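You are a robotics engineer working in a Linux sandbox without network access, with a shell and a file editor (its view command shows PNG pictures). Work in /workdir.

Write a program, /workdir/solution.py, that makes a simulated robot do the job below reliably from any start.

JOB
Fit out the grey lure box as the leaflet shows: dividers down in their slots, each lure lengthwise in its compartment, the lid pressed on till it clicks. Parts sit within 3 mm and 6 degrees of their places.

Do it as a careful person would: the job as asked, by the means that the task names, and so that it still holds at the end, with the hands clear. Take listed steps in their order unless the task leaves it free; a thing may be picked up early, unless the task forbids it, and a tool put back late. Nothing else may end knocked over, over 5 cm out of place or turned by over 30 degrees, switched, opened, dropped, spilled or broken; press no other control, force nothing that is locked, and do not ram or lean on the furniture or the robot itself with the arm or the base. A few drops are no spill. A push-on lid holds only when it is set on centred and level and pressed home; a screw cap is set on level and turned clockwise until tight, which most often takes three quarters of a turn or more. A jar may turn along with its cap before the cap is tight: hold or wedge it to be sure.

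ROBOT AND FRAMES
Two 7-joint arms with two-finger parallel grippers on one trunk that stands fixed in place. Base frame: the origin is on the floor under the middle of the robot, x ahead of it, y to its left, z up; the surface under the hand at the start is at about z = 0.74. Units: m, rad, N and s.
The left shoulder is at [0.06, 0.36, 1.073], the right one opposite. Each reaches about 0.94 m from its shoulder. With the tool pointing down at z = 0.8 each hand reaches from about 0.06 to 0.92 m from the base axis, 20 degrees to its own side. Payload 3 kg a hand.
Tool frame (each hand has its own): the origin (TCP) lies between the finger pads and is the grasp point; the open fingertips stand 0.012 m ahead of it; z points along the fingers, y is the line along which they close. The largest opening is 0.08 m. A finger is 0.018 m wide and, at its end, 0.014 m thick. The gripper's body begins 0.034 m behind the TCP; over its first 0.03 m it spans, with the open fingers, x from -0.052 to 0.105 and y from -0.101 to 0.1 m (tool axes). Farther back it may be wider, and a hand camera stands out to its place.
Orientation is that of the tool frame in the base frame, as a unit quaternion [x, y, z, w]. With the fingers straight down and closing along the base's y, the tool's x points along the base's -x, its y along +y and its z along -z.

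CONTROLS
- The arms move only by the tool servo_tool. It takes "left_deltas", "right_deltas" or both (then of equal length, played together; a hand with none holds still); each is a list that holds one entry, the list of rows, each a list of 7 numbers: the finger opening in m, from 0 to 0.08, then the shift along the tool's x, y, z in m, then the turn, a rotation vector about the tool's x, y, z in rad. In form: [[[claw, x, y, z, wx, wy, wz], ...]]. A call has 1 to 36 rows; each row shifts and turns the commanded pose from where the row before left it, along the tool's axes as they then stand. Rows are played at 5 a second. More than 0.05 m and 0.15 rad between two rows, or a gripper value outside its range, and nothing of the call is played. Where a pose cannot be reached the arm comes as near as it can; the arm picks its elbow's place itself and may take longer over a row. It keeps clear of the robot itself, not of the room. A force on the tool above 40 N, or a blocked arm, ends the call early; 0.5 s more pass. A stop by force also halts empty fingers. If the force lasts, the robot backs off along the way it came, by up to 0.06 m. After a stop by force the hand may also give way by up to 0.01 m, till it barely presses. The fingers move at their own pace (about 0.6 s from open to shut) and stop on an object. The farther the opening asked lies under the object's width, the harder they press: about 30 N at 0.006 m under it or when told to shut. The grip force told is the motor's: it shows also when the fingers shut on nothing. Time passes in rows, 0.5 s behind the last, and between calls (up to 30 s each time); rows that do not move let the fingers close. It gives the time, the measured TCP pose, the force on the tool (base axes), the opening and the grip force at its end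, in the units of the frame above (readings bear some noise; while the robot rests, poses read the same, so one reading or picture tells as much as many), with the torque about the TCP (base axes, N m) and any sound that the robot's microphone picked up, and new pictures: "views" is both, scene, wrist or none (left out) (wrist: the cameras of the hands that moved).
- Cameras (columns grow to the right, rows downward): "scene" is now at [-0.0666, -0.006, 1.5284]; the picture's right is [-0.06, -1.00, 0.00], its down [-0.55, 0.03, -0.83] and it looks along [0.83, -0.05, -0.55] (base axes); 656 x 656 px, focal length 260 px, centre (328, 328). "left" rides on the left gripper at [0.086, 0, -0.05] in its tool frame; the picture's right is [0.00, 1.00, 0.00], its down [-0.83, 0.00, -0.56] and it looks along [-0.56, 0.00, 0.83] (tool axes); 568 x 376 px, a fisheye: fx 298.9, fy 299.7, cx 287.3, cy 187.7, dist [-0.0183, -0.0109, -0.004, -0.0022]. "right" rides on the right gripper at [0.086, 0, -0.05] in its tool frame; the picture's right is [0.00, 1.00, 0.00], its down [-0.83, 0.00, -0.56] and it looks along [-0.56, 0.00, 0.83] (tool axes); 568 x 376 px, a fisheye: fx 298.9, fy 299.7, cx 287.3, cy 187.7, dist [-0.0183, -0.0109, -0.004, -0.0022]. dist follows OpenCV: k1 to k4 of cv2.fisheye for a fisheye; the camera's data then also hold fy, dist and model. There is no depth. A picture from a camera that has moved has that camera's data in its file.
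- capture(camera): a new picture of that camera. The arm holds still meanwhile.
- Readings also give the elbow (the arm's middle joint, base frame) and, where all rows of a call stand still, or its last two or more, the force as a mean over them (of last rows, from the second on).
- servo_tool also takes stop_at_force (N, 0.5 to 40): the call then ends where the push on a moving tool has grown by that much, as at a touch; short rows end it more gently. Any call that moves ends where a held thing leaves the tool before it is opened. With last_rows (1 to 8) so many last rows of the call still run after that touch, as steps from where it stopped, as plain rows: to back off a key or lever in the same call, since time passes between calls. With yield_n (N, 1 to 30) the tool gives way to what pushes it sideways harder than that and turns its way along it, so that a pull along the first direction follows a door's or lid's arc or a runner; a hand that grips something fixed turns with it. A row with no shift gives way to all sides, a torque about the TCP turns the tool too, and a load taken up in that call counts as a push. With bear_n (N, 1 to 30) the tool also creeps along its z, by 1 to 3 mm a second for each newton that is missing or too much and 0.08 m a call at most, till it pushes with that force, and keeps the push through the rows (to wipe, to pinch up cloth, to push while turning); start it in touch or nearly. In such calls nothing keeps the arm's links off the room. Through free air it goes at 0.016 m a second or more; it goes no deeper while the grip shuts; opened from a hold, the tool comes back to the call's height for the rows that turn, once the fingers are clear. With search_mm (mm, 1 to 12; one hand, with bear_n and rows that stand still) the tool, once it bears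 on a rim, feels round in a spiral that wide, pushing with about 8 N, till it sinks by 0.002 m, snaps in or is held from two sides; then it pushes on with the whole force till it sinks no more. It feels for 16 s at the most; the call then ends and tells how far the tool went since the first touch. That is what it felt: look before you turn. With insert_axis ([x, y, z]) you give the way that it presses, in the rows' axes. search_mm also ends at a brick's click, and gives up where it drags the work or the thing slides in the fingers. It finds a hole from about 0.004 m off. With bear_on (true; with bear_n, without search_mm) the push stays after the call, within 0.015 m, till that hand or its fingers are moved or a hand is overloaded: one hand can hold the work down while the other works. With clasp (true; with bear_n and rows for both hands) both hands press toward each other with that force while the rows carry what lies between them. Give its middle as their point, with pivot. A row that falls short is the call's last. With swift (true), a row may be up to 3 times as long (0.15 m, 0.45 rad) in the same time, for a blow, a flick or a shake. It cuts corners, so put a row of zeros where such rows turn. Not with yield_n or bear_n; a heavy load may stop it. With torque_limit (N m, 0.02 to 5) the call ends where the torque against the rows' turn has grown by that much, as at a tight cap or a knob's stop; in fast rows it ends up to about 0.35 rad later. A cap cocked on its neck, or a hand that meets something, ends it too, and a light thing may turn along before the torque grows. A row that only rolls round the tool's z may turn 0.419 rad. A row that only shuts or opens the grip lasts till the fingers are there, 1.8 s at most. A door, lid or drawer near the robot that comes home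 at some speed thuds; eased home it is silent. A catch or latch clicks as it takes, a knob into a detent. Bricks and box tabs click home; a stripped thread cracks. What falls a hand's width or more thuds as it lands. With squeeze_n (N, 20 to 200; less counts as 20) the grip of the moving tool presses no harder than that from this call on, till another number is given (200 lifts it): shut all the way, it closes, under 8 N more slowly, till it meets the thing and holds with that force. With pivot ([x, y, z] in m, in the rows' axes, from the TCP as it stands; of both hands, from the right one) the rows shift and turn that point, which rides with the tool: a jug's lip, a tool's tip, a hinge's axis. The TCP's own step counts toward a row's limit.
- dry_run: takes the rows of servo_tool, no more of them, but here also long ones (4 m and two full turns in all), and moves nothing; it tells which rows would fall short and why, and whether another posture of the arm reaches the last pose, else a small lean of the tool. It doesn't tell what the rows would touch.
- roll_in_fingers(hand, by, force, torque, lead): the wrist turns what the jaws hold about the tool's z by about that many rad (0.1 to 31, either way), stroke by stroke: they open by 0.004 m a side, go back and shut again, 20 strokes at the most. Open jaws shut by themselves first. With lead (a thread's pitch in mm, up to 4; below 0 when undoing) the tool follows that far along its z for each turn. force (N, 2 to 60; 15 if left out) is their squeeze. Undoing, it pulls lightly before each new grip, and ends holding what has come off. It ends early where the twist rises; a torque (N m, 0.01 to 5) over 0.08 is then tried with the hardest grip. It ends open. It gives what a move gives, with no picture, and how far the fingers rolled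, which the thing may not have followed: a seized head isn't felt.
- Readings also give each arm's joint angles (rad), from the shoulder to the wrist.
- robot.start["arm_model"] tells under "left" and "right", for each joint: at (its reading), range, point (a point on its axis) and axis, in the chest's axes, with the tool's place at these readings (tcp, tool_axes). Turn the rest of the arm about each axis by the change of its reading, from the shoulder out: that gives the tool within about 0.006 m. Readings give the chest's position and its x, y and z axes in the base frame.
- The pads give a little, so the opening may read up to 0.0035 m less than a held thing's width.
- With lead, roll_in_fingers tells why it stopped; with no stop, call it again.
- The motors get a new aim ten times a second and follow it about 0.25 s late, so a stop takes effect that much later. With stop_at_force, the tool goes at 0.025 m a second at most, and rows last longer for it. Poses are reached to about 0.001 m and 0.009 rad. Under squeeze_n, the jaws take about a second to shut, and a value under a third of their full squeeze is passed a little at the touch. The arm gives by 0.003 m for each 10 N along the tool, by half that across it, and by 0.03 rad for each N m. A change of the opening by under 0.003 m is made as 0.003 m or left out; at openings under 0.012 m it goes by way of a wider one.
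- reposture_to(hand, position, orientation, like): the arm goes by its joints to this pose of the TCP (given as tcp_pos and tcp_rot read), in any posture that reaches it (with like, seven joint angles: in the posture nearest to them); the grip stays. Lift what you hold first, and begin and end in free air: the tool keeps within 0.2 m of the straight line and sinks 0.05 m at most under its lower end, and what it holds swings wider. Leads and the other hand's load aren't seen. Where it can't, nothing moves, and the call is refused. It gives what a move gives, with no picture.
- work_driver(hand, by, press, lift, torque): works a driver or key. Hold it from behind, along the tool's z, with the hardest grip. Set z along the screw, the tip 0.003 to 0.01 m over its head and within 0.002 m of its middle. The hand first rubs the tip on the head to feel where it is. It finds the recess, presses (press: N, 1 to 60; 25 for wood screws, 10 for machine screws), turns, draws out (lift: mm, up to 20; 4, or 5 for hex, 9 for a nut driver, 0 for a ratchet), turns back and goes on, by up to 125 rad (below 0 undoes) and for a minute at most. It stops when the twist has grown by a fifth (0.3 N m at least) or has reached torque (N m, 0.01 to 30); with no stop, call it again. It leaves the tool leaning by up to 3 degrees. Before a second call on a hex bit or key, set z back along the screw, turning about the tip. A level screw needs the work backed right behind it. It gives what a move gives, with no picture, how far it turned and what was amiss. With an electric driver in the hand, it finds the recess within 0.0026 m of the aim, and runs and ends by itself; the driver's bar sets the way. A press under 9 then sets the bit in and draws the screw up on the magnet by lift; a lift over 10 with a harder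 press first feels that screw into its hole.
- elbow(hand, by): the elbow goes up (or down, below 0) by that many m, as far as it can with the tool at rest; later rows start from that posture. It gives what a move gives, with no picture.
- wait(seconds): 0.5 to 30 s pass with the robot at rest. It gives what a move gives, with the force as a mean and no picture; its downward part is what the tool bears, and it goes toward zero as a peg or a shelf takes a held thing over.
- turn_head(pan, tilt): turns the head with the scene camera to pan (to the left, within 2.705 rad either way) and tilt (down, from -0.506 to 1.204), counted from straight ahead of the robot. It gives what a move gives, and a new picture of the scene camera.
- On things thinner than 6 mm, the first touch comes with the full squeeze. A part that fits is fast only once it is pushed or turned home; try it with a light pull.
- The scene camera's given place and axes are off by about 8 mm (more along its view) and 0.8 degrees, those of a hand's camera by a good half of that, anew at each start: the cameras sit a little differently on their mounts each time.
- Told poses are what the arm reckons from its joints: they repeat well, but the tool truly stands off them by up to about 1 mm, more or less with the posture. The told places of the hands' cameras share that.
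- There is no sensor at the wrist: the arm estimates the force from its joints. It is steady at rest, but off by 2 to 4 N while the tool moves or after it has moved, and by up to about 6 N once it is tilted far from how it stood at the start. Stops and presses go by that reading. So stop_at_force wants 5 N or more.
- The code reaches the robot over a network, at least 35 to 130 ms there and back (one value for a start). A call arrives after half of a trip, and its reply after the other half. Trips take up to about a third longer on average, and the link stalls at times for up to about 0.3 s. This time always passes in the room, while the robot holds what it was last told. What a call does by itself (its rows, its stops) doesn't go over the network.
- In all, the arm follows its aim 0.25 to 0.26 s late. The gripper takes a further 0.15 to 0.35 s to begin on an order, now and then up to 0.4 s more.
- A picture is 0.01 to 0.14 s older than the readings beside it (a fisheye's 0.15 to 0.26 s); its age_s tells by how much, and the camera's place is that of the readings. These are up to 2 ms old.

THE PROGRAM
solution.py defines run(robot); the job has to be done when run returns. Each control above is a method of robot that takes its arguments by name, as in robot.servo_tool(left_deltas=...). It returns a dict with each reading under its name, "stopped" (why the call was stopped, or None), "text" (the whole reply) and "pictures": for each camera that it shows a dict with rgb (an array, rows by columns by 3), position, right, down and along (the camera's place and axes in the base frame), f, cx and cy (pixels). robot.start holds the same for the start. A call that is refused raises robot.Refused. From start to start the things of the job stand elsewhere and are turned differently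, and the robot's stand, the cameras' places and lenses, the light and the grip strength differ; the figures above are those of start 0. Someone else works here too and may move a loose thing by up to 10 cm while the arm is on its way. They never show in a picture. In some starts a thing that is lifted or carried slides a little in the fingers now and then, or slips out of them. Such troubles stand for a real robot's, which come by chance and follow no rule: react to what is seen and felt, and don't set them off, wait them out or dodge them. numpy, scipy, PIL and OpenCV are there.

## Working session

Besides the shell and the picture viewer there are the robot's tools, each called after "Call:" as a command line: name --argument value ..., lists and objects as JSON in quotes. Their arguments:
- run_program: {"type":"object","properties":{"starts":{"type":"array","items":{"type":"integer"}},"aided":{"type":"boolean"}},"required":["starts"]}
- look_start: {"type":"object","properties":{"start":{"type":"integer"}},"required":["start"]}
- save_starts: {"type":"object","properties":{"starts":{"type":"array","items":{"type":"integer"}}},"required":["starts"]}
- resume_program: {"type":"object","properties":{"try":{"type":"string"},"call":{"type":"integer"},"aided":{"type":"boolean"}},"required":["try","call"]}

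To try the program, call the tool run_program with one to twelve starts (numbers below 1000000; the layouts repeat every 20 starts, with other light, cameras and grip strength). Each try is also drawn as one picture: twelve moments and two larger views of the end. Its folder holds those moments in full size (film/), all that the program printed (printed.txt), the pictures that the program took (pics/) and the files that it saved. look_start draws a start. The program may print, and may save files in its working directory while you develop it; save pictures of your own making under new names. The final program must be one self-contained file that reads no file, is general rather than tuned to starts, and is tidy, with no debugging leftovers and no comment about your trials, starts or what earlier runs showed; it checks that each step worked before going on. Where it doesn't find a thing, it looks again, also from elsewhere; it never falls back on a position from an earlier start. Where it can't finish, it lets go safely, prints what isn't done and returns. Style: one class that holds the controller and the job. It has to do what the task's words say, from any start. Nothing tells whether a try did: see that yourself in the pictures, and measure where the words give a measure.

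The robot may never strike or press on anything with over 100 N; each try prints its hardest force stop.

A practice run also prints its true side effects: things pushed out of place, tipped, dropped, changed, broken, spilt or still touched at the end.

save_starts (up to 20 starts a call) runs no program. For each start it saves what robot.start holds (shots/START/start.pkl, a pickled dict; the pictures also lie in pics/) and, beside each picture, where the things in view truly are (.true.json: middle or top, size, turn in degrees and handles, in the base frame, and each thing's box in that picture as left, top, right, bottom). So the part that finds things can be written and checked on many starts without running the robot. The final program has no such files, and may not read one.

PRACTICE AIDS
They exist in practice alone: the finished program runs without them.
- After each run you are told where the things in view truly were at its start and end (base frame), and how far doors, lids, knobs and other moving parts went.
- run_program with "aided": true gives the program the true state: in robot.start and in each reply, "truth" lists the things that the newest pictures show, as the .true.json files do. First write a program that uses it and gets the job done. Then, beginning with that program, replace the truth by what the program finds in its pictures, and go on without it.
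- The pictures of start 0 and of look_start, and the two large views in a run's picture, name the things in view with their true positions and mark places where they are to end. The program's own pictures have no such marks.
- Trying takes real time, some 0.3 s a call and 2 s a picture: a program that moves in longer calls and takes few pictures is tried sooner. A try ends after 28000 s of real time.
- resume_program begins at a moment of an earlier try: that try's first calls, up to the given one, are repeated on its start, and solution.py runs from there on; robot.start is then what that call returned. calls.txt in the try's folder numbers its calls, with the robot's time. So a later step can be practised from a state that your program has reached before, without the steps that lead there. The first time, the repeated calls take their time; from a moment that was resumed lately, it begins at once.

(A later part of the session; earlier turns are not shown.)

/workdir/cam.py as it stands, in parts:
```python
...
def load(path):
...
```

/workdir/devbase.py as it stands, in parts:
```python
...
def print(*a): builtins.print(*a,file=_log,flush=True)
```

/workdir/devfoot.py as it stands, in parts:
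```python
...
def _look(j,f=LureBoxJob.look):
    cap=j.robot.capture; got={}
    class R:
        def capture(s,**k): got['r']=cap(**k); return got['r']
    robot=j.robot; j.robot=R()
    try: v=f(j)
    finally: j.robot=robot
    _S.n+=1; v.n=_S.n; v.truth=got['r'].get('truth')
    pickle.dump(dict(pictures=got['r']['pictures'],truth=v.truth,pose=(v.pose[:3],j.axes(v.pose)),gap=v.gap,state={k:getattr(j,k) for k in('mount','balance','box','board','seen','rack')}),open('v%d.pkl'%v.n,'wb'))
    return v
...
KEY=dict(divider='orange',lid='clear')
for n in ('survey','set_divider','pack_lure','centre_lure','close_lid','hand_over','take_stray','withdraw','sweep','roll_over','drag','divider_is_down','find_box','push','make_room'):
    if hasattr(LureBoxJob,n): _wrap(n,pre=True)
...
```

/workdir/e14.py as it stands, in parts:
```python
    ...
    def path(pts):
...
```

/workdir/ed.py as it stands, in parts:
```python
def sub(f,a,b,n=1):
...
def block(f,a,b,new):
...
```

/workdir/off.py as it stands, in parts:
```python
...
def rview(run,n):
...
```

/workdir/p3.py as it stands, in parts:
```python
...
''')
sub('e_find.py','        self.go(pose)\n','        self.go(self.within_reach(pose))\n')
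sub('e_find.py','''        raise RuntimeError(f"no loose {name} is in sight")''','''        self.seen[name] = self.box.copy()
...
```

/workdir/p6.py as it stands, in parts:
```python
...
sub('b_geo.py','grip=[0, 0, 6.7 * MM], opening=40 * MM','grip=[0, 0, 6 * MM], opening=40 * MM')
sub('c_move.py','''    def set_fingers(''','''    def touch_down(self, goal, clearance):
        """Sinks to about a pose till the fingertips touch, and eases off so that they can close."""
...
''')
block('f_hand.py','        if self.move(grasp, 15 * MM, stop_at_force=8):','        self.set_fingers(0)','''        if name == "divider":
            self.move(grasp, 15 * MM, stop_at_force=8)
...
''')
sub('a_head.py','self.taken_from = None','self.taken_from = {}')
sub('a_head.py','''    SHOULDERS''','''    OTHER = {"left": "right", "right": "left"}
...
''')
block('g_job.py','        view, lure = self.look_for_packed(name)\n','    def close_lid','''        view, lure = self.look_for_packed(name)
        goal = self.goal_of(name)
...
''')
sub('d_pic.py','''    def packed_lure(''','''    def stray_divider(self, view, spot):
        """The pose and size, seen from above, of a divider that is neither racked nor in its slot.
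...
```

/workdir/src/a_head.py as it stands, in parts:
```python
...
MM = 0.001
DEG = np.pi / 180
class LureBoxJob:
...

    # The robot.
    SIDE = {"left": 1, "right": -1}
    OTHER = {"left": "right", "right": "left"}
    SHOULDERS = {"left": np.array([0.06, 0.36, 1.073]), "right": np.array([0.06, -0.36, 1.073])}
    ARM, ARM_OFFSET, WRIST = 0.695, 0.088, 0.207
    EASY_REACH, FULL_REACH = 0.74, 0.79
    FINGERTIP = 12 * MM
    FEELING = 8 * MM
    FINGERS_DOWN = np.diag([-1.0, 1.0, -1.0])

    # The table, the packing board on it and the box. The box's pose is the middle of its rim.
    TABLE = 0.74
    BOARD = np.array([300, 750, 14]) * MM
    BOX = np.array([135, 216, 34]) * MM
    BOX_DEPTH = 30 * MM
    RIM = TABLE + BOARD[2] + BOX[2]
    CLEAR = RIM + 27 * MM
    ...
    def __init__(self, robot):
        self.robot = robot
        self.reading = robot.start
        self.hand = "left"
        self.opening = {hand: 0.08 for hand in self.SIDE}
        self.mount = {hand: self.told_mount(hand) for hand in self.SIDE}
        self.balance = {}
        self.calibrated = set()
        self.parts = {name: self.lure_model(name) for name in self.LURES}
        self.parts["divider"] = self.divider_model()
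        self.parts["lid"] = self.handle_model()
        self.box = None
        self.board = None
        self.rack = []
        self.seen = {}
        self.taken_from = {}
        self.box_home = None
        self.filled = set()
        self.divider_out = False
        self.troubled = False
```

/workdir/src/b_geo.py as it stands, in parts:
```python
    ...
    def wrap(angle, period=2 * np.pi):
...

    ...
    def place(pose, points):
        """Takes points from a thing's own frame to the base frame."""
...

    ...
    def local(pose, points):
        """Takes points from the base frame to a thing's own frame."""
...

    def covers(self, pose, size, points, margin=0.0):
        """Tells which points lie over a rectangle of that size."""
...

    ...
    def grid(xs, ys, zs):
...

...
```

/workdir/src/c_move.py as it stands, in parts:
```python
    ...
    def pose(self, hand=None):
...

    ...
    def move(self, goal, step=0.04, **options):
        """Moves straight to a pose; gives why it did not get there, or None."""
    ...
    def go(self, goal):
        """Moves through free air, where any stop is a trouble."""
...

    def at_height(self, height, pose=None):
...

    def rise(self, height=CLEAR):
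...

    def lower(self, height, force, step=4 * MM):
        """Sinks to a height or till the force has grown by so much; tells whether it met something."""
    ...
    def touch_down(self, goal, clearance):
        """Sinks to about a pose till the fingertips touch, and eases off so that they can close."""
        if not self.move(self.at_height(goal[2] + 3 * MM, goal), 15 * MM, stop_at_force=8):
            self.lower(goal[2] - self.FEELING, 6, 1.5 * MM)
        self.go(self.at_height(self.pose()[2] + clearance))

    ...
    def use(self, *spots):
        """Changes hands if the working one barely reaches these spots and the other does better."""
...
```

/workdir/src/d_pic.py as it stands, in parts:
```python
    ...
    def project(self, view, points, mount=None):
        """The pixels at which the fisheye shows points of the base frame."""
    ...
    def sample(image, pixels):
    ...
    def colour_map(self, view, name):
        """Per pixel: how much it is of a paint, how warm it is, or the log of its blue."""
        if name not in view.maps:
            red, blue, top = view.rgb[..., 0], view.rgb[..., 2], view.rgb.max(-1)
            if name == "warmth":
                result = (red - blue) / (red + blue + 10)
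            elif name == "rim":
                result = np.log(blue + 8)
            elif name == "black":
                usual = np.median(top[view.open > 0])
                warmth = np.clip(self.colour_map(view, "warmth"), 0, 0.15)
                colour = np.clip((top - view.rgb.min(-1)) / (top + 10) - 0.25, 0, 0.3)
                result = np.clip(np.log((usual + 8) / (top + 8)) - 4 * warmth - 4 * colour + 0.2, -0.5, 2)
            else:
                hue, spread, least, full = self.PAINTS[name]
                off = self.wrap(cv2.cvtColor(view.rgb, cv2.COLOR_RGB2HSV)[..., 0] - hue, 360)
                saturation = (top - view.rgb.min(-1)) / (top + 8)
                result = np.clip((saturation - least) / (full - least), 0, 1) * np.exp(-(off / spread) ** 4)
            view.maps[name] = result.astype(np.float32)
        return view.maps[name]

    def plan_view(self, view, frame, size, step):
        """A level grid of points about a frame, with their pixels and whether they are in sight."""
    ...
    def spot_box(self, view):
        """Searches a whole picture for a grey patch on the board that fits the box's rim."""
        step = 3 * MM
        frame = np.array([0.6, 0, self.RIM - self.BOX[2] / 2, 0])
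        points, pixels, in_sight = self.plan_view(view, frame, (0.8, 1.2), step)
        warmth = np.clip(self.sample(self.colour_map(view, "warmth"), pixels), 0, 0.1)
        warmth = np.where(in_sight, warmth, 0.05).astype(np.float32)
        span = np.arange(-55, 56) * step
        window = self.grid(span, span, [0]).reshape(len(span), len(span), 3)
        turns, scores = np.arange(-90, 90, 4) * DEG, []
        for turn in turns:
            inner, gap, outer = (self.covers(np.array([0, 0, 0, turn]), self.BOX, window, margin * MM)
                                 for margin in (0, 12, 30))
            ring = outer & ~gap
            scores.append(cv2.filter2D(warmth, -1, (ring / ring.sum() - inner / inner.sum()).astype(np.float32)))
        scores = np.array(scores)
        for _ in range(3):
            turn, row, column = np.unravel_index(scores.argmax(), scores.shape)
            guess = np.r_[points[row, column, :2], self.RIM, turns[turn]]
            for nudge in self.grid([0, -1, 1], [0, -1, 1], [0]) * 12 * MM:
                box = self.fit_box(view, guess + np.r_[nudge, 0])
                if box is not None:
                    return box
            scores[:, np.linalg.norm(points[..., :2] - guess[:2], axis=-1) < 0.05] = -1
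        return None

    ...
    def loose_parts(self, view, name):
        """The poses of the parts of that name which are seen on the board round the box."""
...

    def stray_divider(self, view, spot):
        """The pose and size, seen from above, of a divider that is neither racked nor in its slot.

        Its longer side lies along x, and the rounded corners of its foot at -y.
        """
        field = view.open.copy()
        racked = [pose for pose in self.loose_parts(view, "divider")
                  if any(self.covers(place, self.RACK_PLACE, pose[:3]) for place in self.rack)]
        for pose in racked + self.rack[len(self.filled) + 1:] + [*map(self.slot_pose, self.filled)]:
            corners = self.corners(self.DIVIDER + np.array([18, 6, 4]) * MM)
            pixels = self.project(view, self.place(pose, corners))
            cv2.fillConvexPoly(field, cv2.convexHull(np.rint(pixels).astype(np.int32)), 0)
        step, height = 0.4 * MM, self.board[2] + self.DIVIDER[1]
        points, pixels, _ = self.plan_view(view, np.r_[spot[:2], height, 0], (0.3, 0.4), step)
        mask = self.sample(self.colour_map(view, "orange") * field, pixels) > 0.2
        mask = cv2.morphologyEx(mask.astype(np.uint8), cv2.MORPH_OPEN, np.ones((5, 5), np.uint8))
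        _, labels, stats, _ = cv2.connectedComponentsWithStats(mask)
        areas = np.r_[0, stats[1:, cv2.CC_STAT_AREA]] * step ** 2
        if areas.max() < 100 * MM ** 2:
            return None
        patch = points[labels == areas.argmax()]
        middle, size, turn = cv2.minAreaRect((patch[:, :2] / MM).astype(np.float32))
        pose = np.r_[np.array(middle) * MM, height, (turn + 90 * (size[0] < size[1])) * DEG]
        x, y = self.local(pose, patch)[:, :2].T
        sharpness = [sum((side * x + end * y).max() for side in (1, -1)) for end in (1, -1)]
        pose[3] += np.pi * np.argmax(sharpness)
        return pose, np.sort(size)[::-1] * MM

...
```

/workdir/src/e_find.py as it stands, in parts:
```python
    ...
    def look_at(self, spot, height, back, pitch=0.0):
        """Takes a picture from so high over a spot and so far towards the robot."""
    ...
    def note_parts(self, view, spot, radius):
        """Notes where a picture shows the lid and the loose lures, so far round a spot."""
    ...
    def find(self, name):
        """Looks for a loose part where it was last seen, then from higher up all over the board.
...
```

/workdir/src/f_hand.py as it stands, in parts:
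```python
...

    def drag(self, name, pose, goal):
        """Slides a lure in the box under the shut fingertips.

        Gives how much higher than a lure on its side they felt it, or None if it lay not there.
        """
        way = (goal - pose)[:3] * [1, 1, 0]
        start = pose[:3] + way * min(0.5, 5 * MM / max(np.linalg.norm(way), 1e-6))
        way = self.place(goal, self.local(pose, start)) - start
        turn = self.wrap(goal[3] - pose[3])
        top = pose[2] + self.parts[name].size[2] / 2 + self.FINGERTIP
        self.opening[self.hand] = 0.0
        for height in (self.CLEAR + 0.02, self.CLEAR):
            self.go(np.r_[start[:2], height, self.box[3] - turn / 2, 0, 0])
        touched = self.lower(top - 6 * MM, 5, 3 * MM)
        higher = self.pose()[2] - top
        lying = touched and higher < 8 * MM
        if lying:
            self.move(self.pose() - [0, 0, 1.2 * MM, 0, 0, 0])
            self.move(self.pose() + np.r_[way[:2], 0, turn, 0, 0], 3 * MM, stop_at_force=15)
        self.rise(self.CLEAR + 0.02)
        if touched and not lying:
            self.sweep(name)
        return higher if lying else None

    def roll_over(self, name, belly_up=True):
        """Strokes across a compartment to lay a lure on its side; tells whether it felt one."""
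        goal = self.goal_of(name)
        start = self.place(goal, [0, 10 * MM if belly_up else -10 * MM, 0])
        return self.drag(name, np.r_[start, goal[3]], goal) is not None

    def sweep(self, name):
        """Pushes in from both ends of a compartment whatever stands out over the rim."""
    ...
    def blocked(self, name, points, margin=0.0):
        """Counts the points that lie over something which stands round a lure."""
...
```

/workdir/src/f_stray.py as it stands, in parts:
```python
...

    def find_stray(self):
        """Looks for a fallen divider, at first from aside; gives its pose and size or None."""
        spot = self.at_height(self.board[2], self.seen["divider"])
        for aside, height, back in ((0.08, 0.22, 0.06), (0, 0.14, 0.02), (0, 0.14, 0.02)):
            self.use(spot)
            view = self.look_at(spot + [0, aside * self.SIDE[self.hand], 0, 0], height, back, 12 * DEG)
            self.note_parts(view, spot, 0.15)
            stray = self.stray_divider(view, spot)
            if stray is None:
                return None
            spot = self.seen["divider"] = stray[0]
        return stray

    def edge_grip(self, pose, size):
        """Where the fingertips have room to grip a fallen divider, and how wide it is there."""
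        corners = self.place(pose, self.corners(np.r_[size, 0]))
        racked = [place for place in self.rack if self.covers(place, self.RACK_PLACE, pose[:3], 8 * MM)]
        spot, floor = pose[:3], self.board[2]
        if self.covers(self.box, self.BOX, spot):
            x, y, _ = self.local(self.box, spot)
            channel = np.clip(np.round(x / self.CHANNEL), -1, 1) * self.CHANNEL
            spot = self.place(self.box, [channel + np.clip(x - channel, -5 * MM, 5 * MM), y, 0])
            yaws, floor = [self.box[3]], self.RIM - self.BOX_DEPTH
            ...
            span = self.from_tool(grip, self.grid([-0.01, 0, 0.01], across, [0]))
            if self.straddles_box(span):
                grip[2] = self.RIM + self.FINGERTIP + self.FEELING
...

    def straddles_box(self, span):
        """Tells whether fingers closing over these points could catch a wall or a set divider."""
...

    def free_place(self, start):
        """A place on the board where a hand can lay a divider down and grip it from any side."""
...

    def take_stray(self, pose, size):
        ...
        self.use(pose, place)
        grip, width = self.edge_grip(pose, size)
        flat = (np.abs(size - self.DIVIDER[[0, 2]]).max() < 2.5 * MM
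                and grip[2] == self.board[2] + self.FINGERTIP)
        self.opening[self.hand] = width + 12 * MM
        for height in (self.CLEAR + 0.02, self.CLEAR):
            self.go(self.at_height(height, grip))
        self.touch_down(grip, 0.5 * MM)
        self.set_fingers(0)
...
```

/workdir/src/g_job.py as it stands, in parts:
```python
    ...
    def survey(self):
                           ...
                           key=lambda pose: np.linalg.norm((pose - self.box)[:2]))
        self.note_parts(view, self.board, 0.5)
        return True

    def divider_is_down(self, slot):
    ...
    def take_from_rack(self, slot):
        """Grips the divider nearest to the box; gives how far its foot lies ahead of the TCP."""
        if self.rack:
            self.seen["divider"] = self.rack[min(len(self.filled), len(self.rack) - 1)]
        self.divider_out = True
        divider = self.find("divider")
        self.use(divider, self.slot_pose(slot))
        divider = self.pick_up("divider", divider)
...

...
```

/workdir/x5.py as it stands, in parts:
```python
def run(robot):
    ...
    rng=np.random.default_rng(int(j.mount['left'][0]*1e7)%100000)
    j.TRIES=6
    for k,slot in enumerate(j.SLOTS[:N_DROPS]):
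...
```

View /workdir/v/o.png

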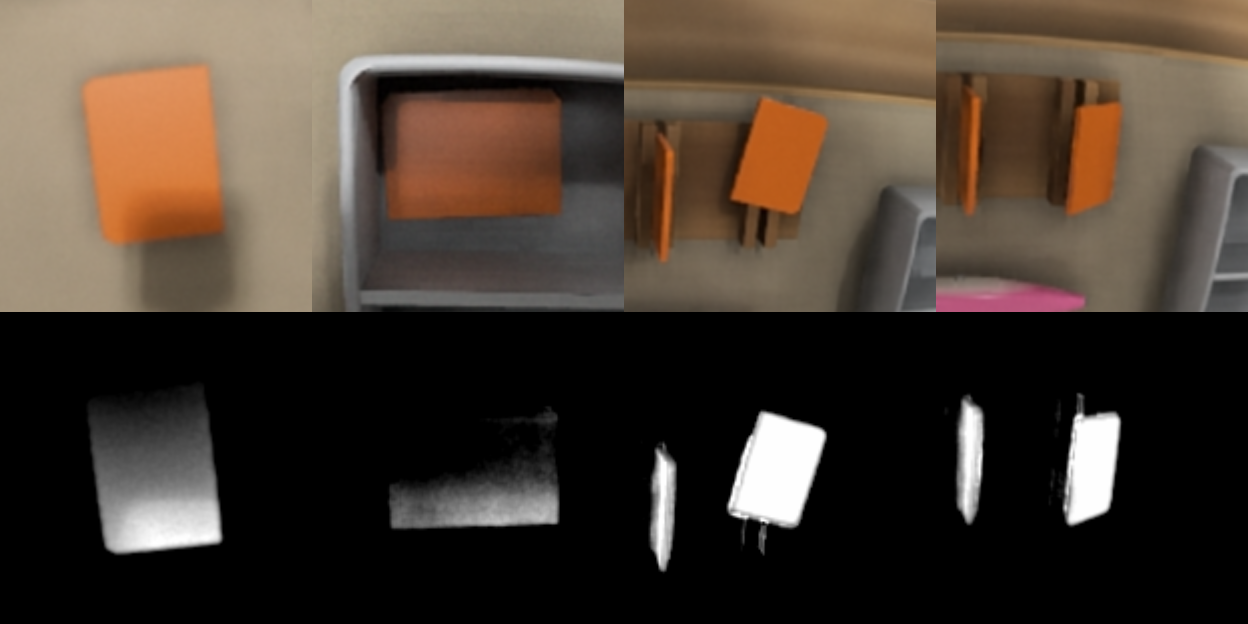

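```bash
cd /workdir && cat > t1.py <<'E'
from off import *
import os
def feat(px):
    r,g,b=px.T; hsv=cv2.cvtColor(px[None].astype(np.float32),cv2.COLOR_RGB2HSV)[0]
    return np.c_[(r-g)/(r+g+10),hsv[:,0],(r-b)/(r+8)]
print('flat dividers: per view 5% redness, hue range, 5% sat')
R=[]
for run in sorted(os.listdir('runs')):
    if run[:3] not in('034','035','036'): continue
    for f in glob.glob(f'runs/{run}/v*.pkl'):
        r=pickle.load(open(f,'rb'))
        T=[t for t in r['truth'] or [] if 'orange' in t['name'] and t['tilt']==90 and t['centre'][2]<0.761]
        if not T or r['pose'][0][2]>0.92: continue
        j,v=rview(run,f.split('/v')[1][:-4]); t=T[0]
        if np.linalg.norm(v.pose[:2]-t['centre'][:2])>0.11: continue
        P=np.array(t['centre'])+j.grid(np.arange(-9,10,2),np.arange(-9,10,2),[1.5])*MM; px=j.project(v,P)[None]
        if j.sample(v.open,px).min()<1: continue
        F=feat(j.sample(v.rgb,px)[0]); R.append([*np.percentile(F,5,axis=0),np.percentile(F[:,1],95)])
R=np.array(R); print(len(R)); print(np.percentile(R,[0,5,25,50,100],axis=0))
print('wood')
seen=set()
for run in sorted(os.listdir('runs'),reverse=True):
    s=run.split('start')[1]
    if s in seen or not os.path.exists(f'runs/{run}/v6.pkl'): continue
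    try: j,v=rview(run,6)
    except Exception as e: continue
    if j.board is None or j.box is None: continue
    seen.add(s); out=[]
    for P in (j.place(j.box,j.grid(np.arange(-85,-50,2),[-190,-186,-182,-228],[-31])*MM),j.place(j.box,j.grid(np.arange(-160,-120,2),np.arange(-300,-100,4),[-48])*MM),j.place(j.box,j.grid(np.arange(30,90,2),np.arange(-320,-270,4),[-34])*MM)):
        px=j.project(v,P)[None]; F=feat(j.sample(v.rgb,px)[0]); out+=[np.percentile(F[:,0],[50,95]),np.round(np.median(F[:,1]))]
    print(run,*out)
E
python3 t1.py
```

```text
flat dividers: per view 5% redness, hue range, 5% sat
75
[[ 0.2  16.3   0.46 19.16]
 [ 0.21 16.59  0.47 19.89]
 [ 0.24 20.56  0.61 22.23]
 [ 0.28 22.88  0.71 23.82]
 [ 0.34 25.64  0.81 26.22]]
wood
036_start4 [0.15 0.16] 26.0 [0.09 0.12] 31.0 [0.04 0.05] 37.0
036_start2 [0.14 0.15] 27.0 [0.09 0.1 ] 31.0 [0.05 0.05] 36.0
036_start11 [0.15 0.15] 27.0 [0.09 0.1 ] 31.0 [0.02 0.04] 38.0
035_start9 [0.14 0.15] 27.0 [0.09 0.1 ] 32.0 [0.02 0.05] 37.0
029_start3 [0.16 0.17] 27.0 [0.09 0.1 ] 31.0 [0.04 0.05] 38.0
029_start15 [0.16 0.17] 26.0 [0.09 0.11] 31.0 [0.04 0.05] 37.0
026_start8 [0.16 0.18] 27.0 [0.09 0.11] 31.0 [0.05 0.05] 37.0
026_start7 [0.16 0.18] 27.0 [0.09 0.11] 31.0 [0.05 0.06] 36.0
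026_start12 [0.16 0.17] 26.0 [0.09 0.1 ] 30.0 [0.05 0.06] 35.0
025_start6 [0.15 0.17] 26.0 [0.09 0.11] 31.0 [0.05 0.06] 37.0
025_start5 [0.17 0.18] 27.0 [0.09 0.11] 31.0 [0.04 0.05] 38.0
025_start13 [0.15 0.16] 26.0 [0.09 0.1 ] 31.0 [0.04 0.05] 37.0
025_start10 [0.15 0.16] 27.0 [0.09 0.1 ] 32.0 [0.03 0.04] 39.0
025_start1 [0.17 0.18] 27.0 [0.09 0.12] 32.0 [0.04 0.06] 38.0
024_start0 [0.33 0.4 ] 23.0 [0.1  0.11] 30.0 [0.04 0.04] 36.0
```

```bash
cd /workdir && python3 - <<'E'
from ed import *
block('d_pic.py','    def stray_divider','        mask = cv2.morphologyEx(mask.astype(np.uint8), cv2.MORPH_OPEN','''    def stray_divider(self, view):
        """The pose and size, seen from above, of a divider that is neither racked nor in its slot.

        Its longer side lies along x, and the rounded corners of its foot at -y.
        """
        field = view.open.copy()
        for pose in self.rack[len(self.filled) + 1:] + [*map(self.slot_pose, self.filled)]:
            corners = self.corners(self.DIVIDER + np.array([18, 6, 4]) * MM)
            pixels = self.project(view, self.place(pose, corners))
            cv2.fillConvexPoly(field, cv2.convexHull(np.rint(pixels).astype(np.int32)), 0)
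        step, level = 0.5 * MM, self.board + [0, 0, self.DIVIDER[1], 0]
        points, pixels, _ = self.plan_view(view, level, self.BOARD[:2] + 0.04, step)
        wooden = sum(self.covers(place, self.RACK_PLACE, points, 0.015) for place in self.rack) > 0
        mask = self.sample(self.colour_map(view, "redness") * field, pixels) > 0.15 + 0.07 * wooden
''')
sub('d_pic.py','pose = np.r_[np.array(middle) * MM, height,','pose = np.r_[np.array(middle) * MM, level[2],')
sub('d_pic.py','''        """Per pixel: how much it is of a paint, how warm it is, or the log of its blue."""
        if name not in view.maps:
            red, blue, top = view.rgb[..., 0], view.rgb[..., 2], view.rgb.max(-1)
''','''        """Per pixel: how much it is of a paint, how warm or how red an orange it is, or its blue."""
        if name not in view.maps:
            (red, green, blue), top = view.rgb.transpose(2, 0, 1), view.rgb.max(-1)
            hues = cv2.cvtColor(view.rgb, cv2.COLOR_RGB2HSV)[..., 0]
''')
sub('d_pic.py','''            elif name == "rim":
''','''            elif name == "redness":
                result = (red - green) / (red + green + 10) * (np.abs(hues - 22) < 10)
            elif name == "rim":
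''')
sub('d_pic.py','self.wrap(cv2.cvtColor(view.rgb, cv2.COLOR_RGB2HSV)[..., 0] - hue, 360)','self.wrap(hues - hue, 360)')
block('f_stray.py','    def find_stray','    def edge_grip','''    def find_stray(self):
        """Gives the pose and size of a fallen divider; None if none shows or it stands in the rack."""
        spot = self.at_height(self.board[2], self.seen["divider"])
        aside = 0.08 * np.sign(self.box[1] - self.BOX[1] / 2 - spot[1])
        for aside, height, back in ((aside, 0.24, 0.06), (0, 0.14, 0.02), (0, 0.14, 0.02)):
            self.use(spot)
            view = self.look_at(spot + [0, aside, 0, 0], height, back, 12 * DEG)
            self.note_parts(view, spot, 0.15)
            if any(self.covers(place, [0.04, 0.008], pose[:3])
                   for pose in self.loose_parts(view, "divider")
                   for place in self.rack[len(self.filled):][:1]):
                return None
            stray = self.stray_divider(view)
            if stray is not None:
                spot = self.seen["divider"] = stray[0]
        return stray

''')
sub('f_stray.py','''"""Where the fingertips have room to grip a fallen divider, and how wide it is there."""''','''"""The least hindered grip on a fallen divider: its hindrance, its pose and its width."""''')
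block('f_stray.py','''            if self.straddles_box(span):''','    def straddles_box','''            hindrance = np.inf if self.straddles_box(span) else self.blocked("divider", span)
            grips.append((hindrance, grip, width))
        return min(grips, key=lambda grip: grip[0])

''')
sub('f_stray.py','''    def free_place''','''    def shift_stray(self, pose, size):
        """Slides a fallen divider under the shut fingertips to where it is easier to grip."""
        ways = np.array([[0, 1, 0], [0, -1, 0], [1, 0, 0], [-1, 0, 0]]) * 0.03
        if self.covers(self.box, self.BOX, pose[:3]):
            ways = ways[:2] * (1 if self.local(self.box, pose[:3])[1] < 0 else -1)
        ways = self.place(self.box, ways) - self.box[:3]
        way = min(ways, key=lambda way: self.edge_grip(pose + np.r_[way, 0], size)[0])
        self.stroke(pose[:3] + way / 4, way, 0, self.board[2] + self.FINGERTIP, np.inf)

    def free_place''')
sub('f_stray.py','''        grip, width = self.edge_grip(pose, size)
''','''        hindrance, grip, width = self.edge_grip(pose, size)
        if hindrance == np.inf:
            self.shift_stray(pose, size)
            return None
''')
sub('f_stray.py','''        for height in (self.CLEAR + 0.02, self.CLEAR):
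            self.go(self.at_height(height, grip))
''','''        self.go(self.at_height(self.CLEAR + 0.02, grip))
''')
block('f_hand.py','    def drag(','    def roll_over','''    def stroke(self, start, way, turn, lowest, highest):
        """Presses the shut fingertips on a thing and slides it, unless they touch above a height.

        Gives the hand's height at the touch, or None if they reach the lowest without one.
        """
        over = np.r_[start[:2], self.CLEAR, self.box[3] - turn / 2, 0, 0]
        self.opening[self.hand] = 0.0
        self.go(self.at_height(self.CLEAR + 0.02, over))
        touched = self.move(over, 15 * MM, stop_at_force=8) or self.lower(lowest, 5, 3 * MM)
        height = self.pose()[2]
        if touched and height < highest:
            self.move(self.pose() - [0, 0, 1.2 * MM, 0, 0, 0])
            self.move(self.pose() + np.r_[way[:2], 0, turn, 0, 0], 3 * MM, stop_at_force=15)
        self.rise(self.CLEAR + 0.02)
        return height if touched else None

    def drag(self, name, pose, goal):
        """Slides a lure in the box to a pose.

        Gives how much higher than a lure on its side it felt, or None if it lay not there.
        """
        way = (goal - pose)[:3] * [1, 1, 0]
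        start = pose[:3] + way * min(0.5, 5 * MM / max(np.linalg.norm(way), 1e-6))
        way = self.place(goal, self.local(pose, start)) - start
        top = pose[2] + self.parts[name].size[2] / 2 + self.FINGERTIP
        height = self.stroke(start, way, self.wrap(goal[3] - pose[3]), top - 6 * MM, top + 8 * MM)
        if height is not None and height >= top + 8 * MM:
            self.sweep(name)
            return None
        return height and height - top

''')
sub('a_head.py','''    FEELING = 8 * MM
''','')
sub('c_move.py','self.FEELING','8 * MM')
E
cat > t1.py <<'E'
from off import *
import os,time
seen=set()
for run in sorted(os.listdir('runs'),reverse=True):
    s=run.split('start')[1]
    if s in seen or not os.path.exists(f'runs/{run}/v6.pkl'): continue
    j,v=rview(run,6)
    if j.board is None or j.box is None: continue
    seen.add(s); j.rack=[j.rack[0]]+j.rack
    t=time.time(); print(run,[rview(run,n)[1].pose[2].round(2) for n in (5,6)],j.stray_divider(v),j.stray_divider(rview(run,5)[1]),round(time.time()-t,1))
for run,ns in (('036_start2',(29,30,31,35,38,39,40)),('036_start11',(40,41,42,47,10,11,25)),('036_start4',(10,12,19)),('035_start2',(11,)),('035_start9',(32,))):
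    for n in ns:
        j,v=rview(run,n)
        if n>=32 and run[-2:] in('11','t9'): j.filled={j.SLOTS[0]}
        r=j.stray_divider(v); print(run,n,r and (np.r_[(r[0][:2]-j.box[:2])*1000,np.degrees(r[0][3])].round(1),r[1]*1000))
E
python3 t1.py
```

```text
036_start4 [np.float64(1.03), np.float64(0.88)] None None 0.5
036_start2 [np.float64(1.02), np.float64(0.88)] None None 0.5
036_start11 [np.float64(1.01), np.float64(0.87)] None None 0.5
035_start9 [np.float64(1.02), np.float64(0.87)] None None 0.5
029_start3 [np.float64(1.03), np.float64(0.88)] None None 0.5
029_start15 [np.float64(1.03), np.float64(0.88)] None None 0.5
026_start8 [np.float64(1.03), np.float64(0.88)] None None 0.5
026_start7 [np.float64(1.02), np.float64(0.87)] None None 0.5
026_start12 [np.float64(1.02), np.float64(0.88)] None None 0.5
025_start6 [np.float64(1.03), np.float64(0.88)] None None 0.5
025_start5 [np.float64(1.03), np.float64(0.88)] None None 0.5
025_start13 [np.float64(1.03), np.float64(0.88)] None None 0.5
025_start10 [np.float64(1.02), np.float64(0.87)] None None 0.5
025_start1 [np.float64(1.02), np.float64(0.87)] None None 0.5
024_start0 [np.float64(1.02), np.float64(1.03)] (array([ 0.56, -0.38,  0.76,  0.  ]), array([0.04, 0.01])) None 0.5
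036_start2 29 (array([  58.1, -280.4,    7.3]), array([41.18, 30.39]))
036_start2 30 (array([  57.5, -280.5,    7.3]), array([41.24, 30.14]))
036_start2 31 (array([  57.7, -280.8,    7. ]), array([41.09, 29.89]))
036_start2 35 (array([  57.9, -281.3,    6.7]), array([41.17, 30.11]))
036_start2 38 (array([  57.3, -278.3,   45.2]), array([41.72, 29.7 ]))
036_start2 39 (array([  56.9, -278.4,   45.2]), array([41.01, 30.05]))
036_start2 40 (array([  57. , -278.8,   45.2]), array([41.37, 30.05]))
036_start11 40 (array([-42.3, -87.8,  90. ]), array([44.5, 25. ]))
036_start11 41 (array([-47.3, -83.6, 273. ]), array([42.84, 31.11]))
036_start11 42 (array([-47.2, -83.8, 272.6]), array([42.25, 31.4 ]))
036_start11 47 (array([-47.9, -85.6, 272.8]), array([43.87, 31.14]))
036_start11 10 (array([ -75.9, -168.1,  165.9]), array([46.08, 34.44]))
036_start11 11 (array([ -78.7, -161.5,  167.2]), array([45.03, 33.07]))
036_start11 25 (array([ -73.8, -173. ,  163.5]), array([45.53, 32.3 ]))
036_start4 10 (array([ -60.2, -164.2,  180.2]), array([46.5, 34. ]))
036_start4 12 (array([ -60.7, -159.9,  180.2]), array([46.5, 28.5]))
036_start4 19 (array([ -58.7, -153.7,  180.2]), array([47. , 21.5]))
035_start2 11 (array([ -63.3, -169.1,  180.1]), array([43.5,  7. ]))
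035_start9 32 (array([-38.8,  34.6, 175.7]), array([38.7 ,  5.98]))
```

```bash
cd /workdir && python3 - <<'E'
from ed import *
sub('d_pic.py','self.rack[len(self.filled) + 1:] + [*map','self.racked + [*map')
sub('a_head.py','''        self.rack = []
''','''        self.rack = []
        self.racked = []
''')
block('f_stray.py','''            if any(self.covers(place, [0.04, 0.008], pose[:3])''','''            stray = self.stray_divider(view)''','''            if self.is_racked_again(view):
                return None
''')
sub('f_stray.py','''    def edge_grip''','''    def is_racked_again(self, view):
        """Tells whether a divider stands in a place of the rack that was thought empty."""
        for pose in self.loose_parts(view, "divider"):
            now, before = (any(self.covers(place, [0.04, width], pose[:3]) for place in places)
                           for places, width in ((self.rack, 0.008), (self.racked, 0.04)))
            if now and not before:
                self.racked.insert(0, pose)
                return True
        return False

    def edge_grip''')
sub('g_job.py','''        self.note_parts(view, self.board, 0.5)
        return True
''','''        self.racked = list(self.rack)
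        self.note_parts(view, self.board, 0.5)
        return True
''')
sub('g_job.py','''        if self.rack:
            self.seen["divider"] = self.rack[min(len(self.filled), len(self.rack) - 1)]
        self.divider_out = True
        divider = self.find("divider")
''','''        if self.racked:
            self.seen["divider"] = self.racked[0]
        self.divider_out = True
        divider = self.find("divider")
        self.racked = [pose for pose in self.racked
                       if not self.covers(pose, self.RACK_PLACE, divider[:3])]
''')
sub('e_find.py','''        for _ in range(3):
            spot = self.seen[name]
            self.use(spot)
            view = self.look_at(spot, 0.17, 0.06, 8 * DEG)
''','''        aside = 0.06 if name == "divider" else 0
        for _ in range(3):
            spot = self.seen[name]
            self.use(spot)
            view = self.look_at(spot + [0, aside * self.SIDE[self.hand], 0, 0], 0.17, 0.06, 8 * DEG)
''')
E
sed -i "s/'seen','rack')/'seen','rack','racked','filled')/" devfoot.py
sed -i "s/'push','make_room'/'push','make_room','shift_stray'/" devfoot.py
sed -i 's/j.TRIES=6/j.TRIES=9/; s/^N_DROPS.*/N_DROPS=3; FIXED=None; TILT=0.1/' x5.py; ./dev.sh x5.py
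```

```text
(no output)
```

Call:
run_program --starts '[2,11,4]' --aided true

```text
start 2: the program ran to its end; ended at 223 s after 165 calls; force stops 0; side effects: none; picture: runs/037_start2/film.png
truly, at the start (base frame, m): orange divider middle [0.408, -0.165, 0.771], turned -90.0 degrees; orange divider middle [0.408, -0.207, 0.771], turned -90.0 degrees; orange divider middle [0.408, -0.249, 0.771], turned -90.0 degrees; orange divider middle [0.408, -0.291, 0.771], turned -90.0 degrees; green minnow lure middle [0.53, -0.195, 0.762], turned -75.0 degrees; blue minnow lure middle [0.605, 0.06, 0.762], turned -75.0 degrees; pink popper lure middle [0.475, -0.195, 0.763], turned -88.0 degrees; purple pencil lure middle [0.605, -0.07, 0.762], turned -75.0 degrees; red crankbait lure middle [0.475, -0.305, 0.763], turned -81.0 degrees; yellow crankbait lure middle [0.625, 0.17, 0.763], turned -81.0 degrees; black crankbait lure middle [0.585, -0.195, 0.763], turned -81.0 degrees; clear lid middle [0.466, 0.24, 0.767], turned -14.0 degrees; lure box leaflet middle [0.819, 0.022, 0.873], turned -88.0 degrees; grey lure box middle [0.475, 0.0, 0.771], turned -90.0 degrees; lure packing board middle [0.52, 0.0, 0.753], turned -90.0 degrees
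truly, at the end (base frame, m): orange divider middle [0.414, -0.113, 0.768], turned -91.0 degrees; orange divider middle [0.408, -0.207, 0.771], turned -90.0 degrees; orange divider middle [0.408, -0.249, 0.771], turned -90.0 degrees; orange divider middle [0.408, -0.291, 0.771], turned -90.0 degrees; green minnow lure middle [0.53, -0.195, 0.762], turned -74.0 degrees; blue minnow lure middle [0.605, 0.06, 0.762], turned -74.0 degrees; pink popper lure middle [0.475, -0.195, 0.763], turned -88.0 degrees; purple pencil lure middle [0.605, -0.07, 0.762], turned -74.0 degrees; red crankbait lure middle [0.475, -0.305, 0.763], turned -80.0 degrees; yellow crankbait lure middle [0.625, 0.17, 0.763], turned -80.0 degrees; black crankbait lure middle [0.585, -0.195, 0.763], turned -80.0 degrees; clear lid middle [0.466, 0.24, 0.767], turned -14.0 degrees
drop 0 0.41 [ -59.7 -111.6]
  -> False 216.9

start 11: the program ran to its end; ended at 441 s after 280 calls; force stops 0; side effects: none; picture: runs/037_start11/film.png
truly, at the start (base frame, m): orange divider middle [0.558, -0.065, 0.771], turned -90.0 degrees; orange divider middle [0.558, -0.107, 0.771], turned -90.0 degrees; orange divider middle [0.558, -0.149, 0.771], turned -90.0 degrees; orange divider middle [0.558, -0.191, 0.771], turned -90.0 degrees; green minnow lure middle [0.68, -0.095, 0.762], turned -71.0 degrees; blue minnow lure middle [0.755, 0.16, 0.762], turned -71.0 degrees; pink popper lure middle [0.625, -0.095, 0.763], turned -87.0 degrees; purple pencil lure middle [0.755, 0.03, 0.762], turned -70.0 degrees; red crankbait lure middle [0.625, -0.205, 0.763], turned -78.0 degrees; yellow crankbait lure middle [0.775, 0.27, 0.763], turned -78.0 degrees; black crankbait lure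 middle [0.735, -0.095, 0.763], turned -78.0 degrees; clear lid middle [0.555, 0.401, 0.765], turned -86.0 degrees; grey lure box middle [0.625, 0.1, 0.771], turned -90.0 degrees; lure packing board middle [0.67, 0.1, 0.753], turned -90.0 degrees
truly, at the end (base frame, m): orange divider middle [0.597, 0.242, 0.772], turned -107.0 degrees; orange divider middle [0.589, 0.212, 0.759], turned -174.0 degrees; orange divider middle [0.558, -0.149, 0.771], turned -90.0 degrees; orange divider middle [0.558, -0.191, 0.771], turned -90.0 degrees; green minnow lure middle [0.68, -0.095, 0.762], turned -80.0 degrees; blue minnow lure middle [0.755, 0.16, 0.762], turned -80.0 degrees; pink popper lure middle [0.625, -0.095, 0.763], turned -89.0 degrees; purple pencil lure middle [0.755, 0.03, 0.762], turned -80.0 degrees; red crankbait lure middle [0.625, -0.205, 0.763], turned -84.0 degrees; yellow crankbait lure middle [0.775, 0.27, 0.763], turned -84.0 degrees; black crankbait lure middle [0.735, -0.095, 0.763], turned -84.0 degrees; clear lid middle [0.532, 0.472, 0.762], turned -68.0 degrees; grey lure box middle [0.649, 0.263, 0.771], turned -107.0 degrees
drop 0 0.57 [-50.8 -86.7]
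  -> True 228.3
drop 1 0.47 [-54.  -86.3]
Trouble: the box is not where it was last seen
Trouble: the box is not where it was last seen
  -> False 434.8

start 4: the program ran to its end; ended at 612 s after 391 calls; force stops 0; side effects: none; picture: runs/037_start4/film.png
truly, at the start (base frame, m): orange divider middle [0.508, -0.215, 0.771], turned -90.0 degrees; orange divider middle [0.508, -0.257, 0.771], turned -90.0 degrees; orange divider middle [0.508, -0.299, 0.771], turned -90.0 degrees; orange divider middle [0.508, -0.341, 0.771], turned -90.0 degrees; green minnow lure middle [0.63, -0.245, 0.762], turned -75.0 degrees; blue minnow lure middle [0.705, 0.01, 0.762], turned -75.0 degrees; pink popper lure middle [0.575, -0.245, 0.763], turned -88.0 degrees; purple pencil lure middle [0.705, -0.12, 0.762], turned -74.0 degrees; red crankbait lure middle [0.575, -0.355, 0.763], turned -80.0 degrees; yellow crankbait lure middle [0.725, 0.12, 0.763], turned -80.0 degrees; black crankbait lure middle [0.685, -0.245, 0.763], turned -80.0 degrees; clear lid middle [0.557, 0.187, 0.767], turned 91.0 degrees; grey lure box middle [0.575, -0.05, 0.771], turned -90.0 degrees; lure packing board middle [0.62, -0.05, 0.753], turned -90.0 degrees; lure box leaflet middle [0.918, -0.063, 0.873], turned -91.0 degrees
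truly, at the end (base frame, m): orange divider middle [0.529, -0.085, 0.775], turned 90.0 degrees; orange divider middle [0.528, -0.015, 0.774], turned -90.0 degrees; orange divider middle [0.575, -0.112, 0.741], turned -127.0 degrees; orange divider middle [0.572, -0.049, 0.774], turned -90.0 degrees; green minnow lure middle [0.63, -0.245, 0.765], turned -127.0 degrees; blue minnow lure middle [0.705, 0.01, 0.763], turned -127.0 degrees; pink popper lure middle [0.575, -0.245, 0.766], turned -127.0 degrees; purple pencil lure middle [0.705, -0.12, 0.764], turned -127.0 degrees; red crankbait lure middle [0.574, -0.355, 0.766], turned -127.0 degrees; yellow crankbait lure middle [0.725, 0.12, 0.764], turned -127.0 degrees; black crankbait lure middle [0.685, -0.245, 0.765], turned -127.0 degrees; clear lid middle [0.557, 0.187, 0.768], turned 91.0 degrees
drop 0 -0.06 [ -71.7 -165.5]
  -> True 162.4
drop 1 0.21 [ -60.3 -154.7]
Trouble: the fingers missed the fallen divider
  -> True 355.1
drop 2 0.52 [ -32.8 -119.5]
Trouble: the arm fell short
Trouble: the fingers missed the fallen divider
  -> True 605.3
```

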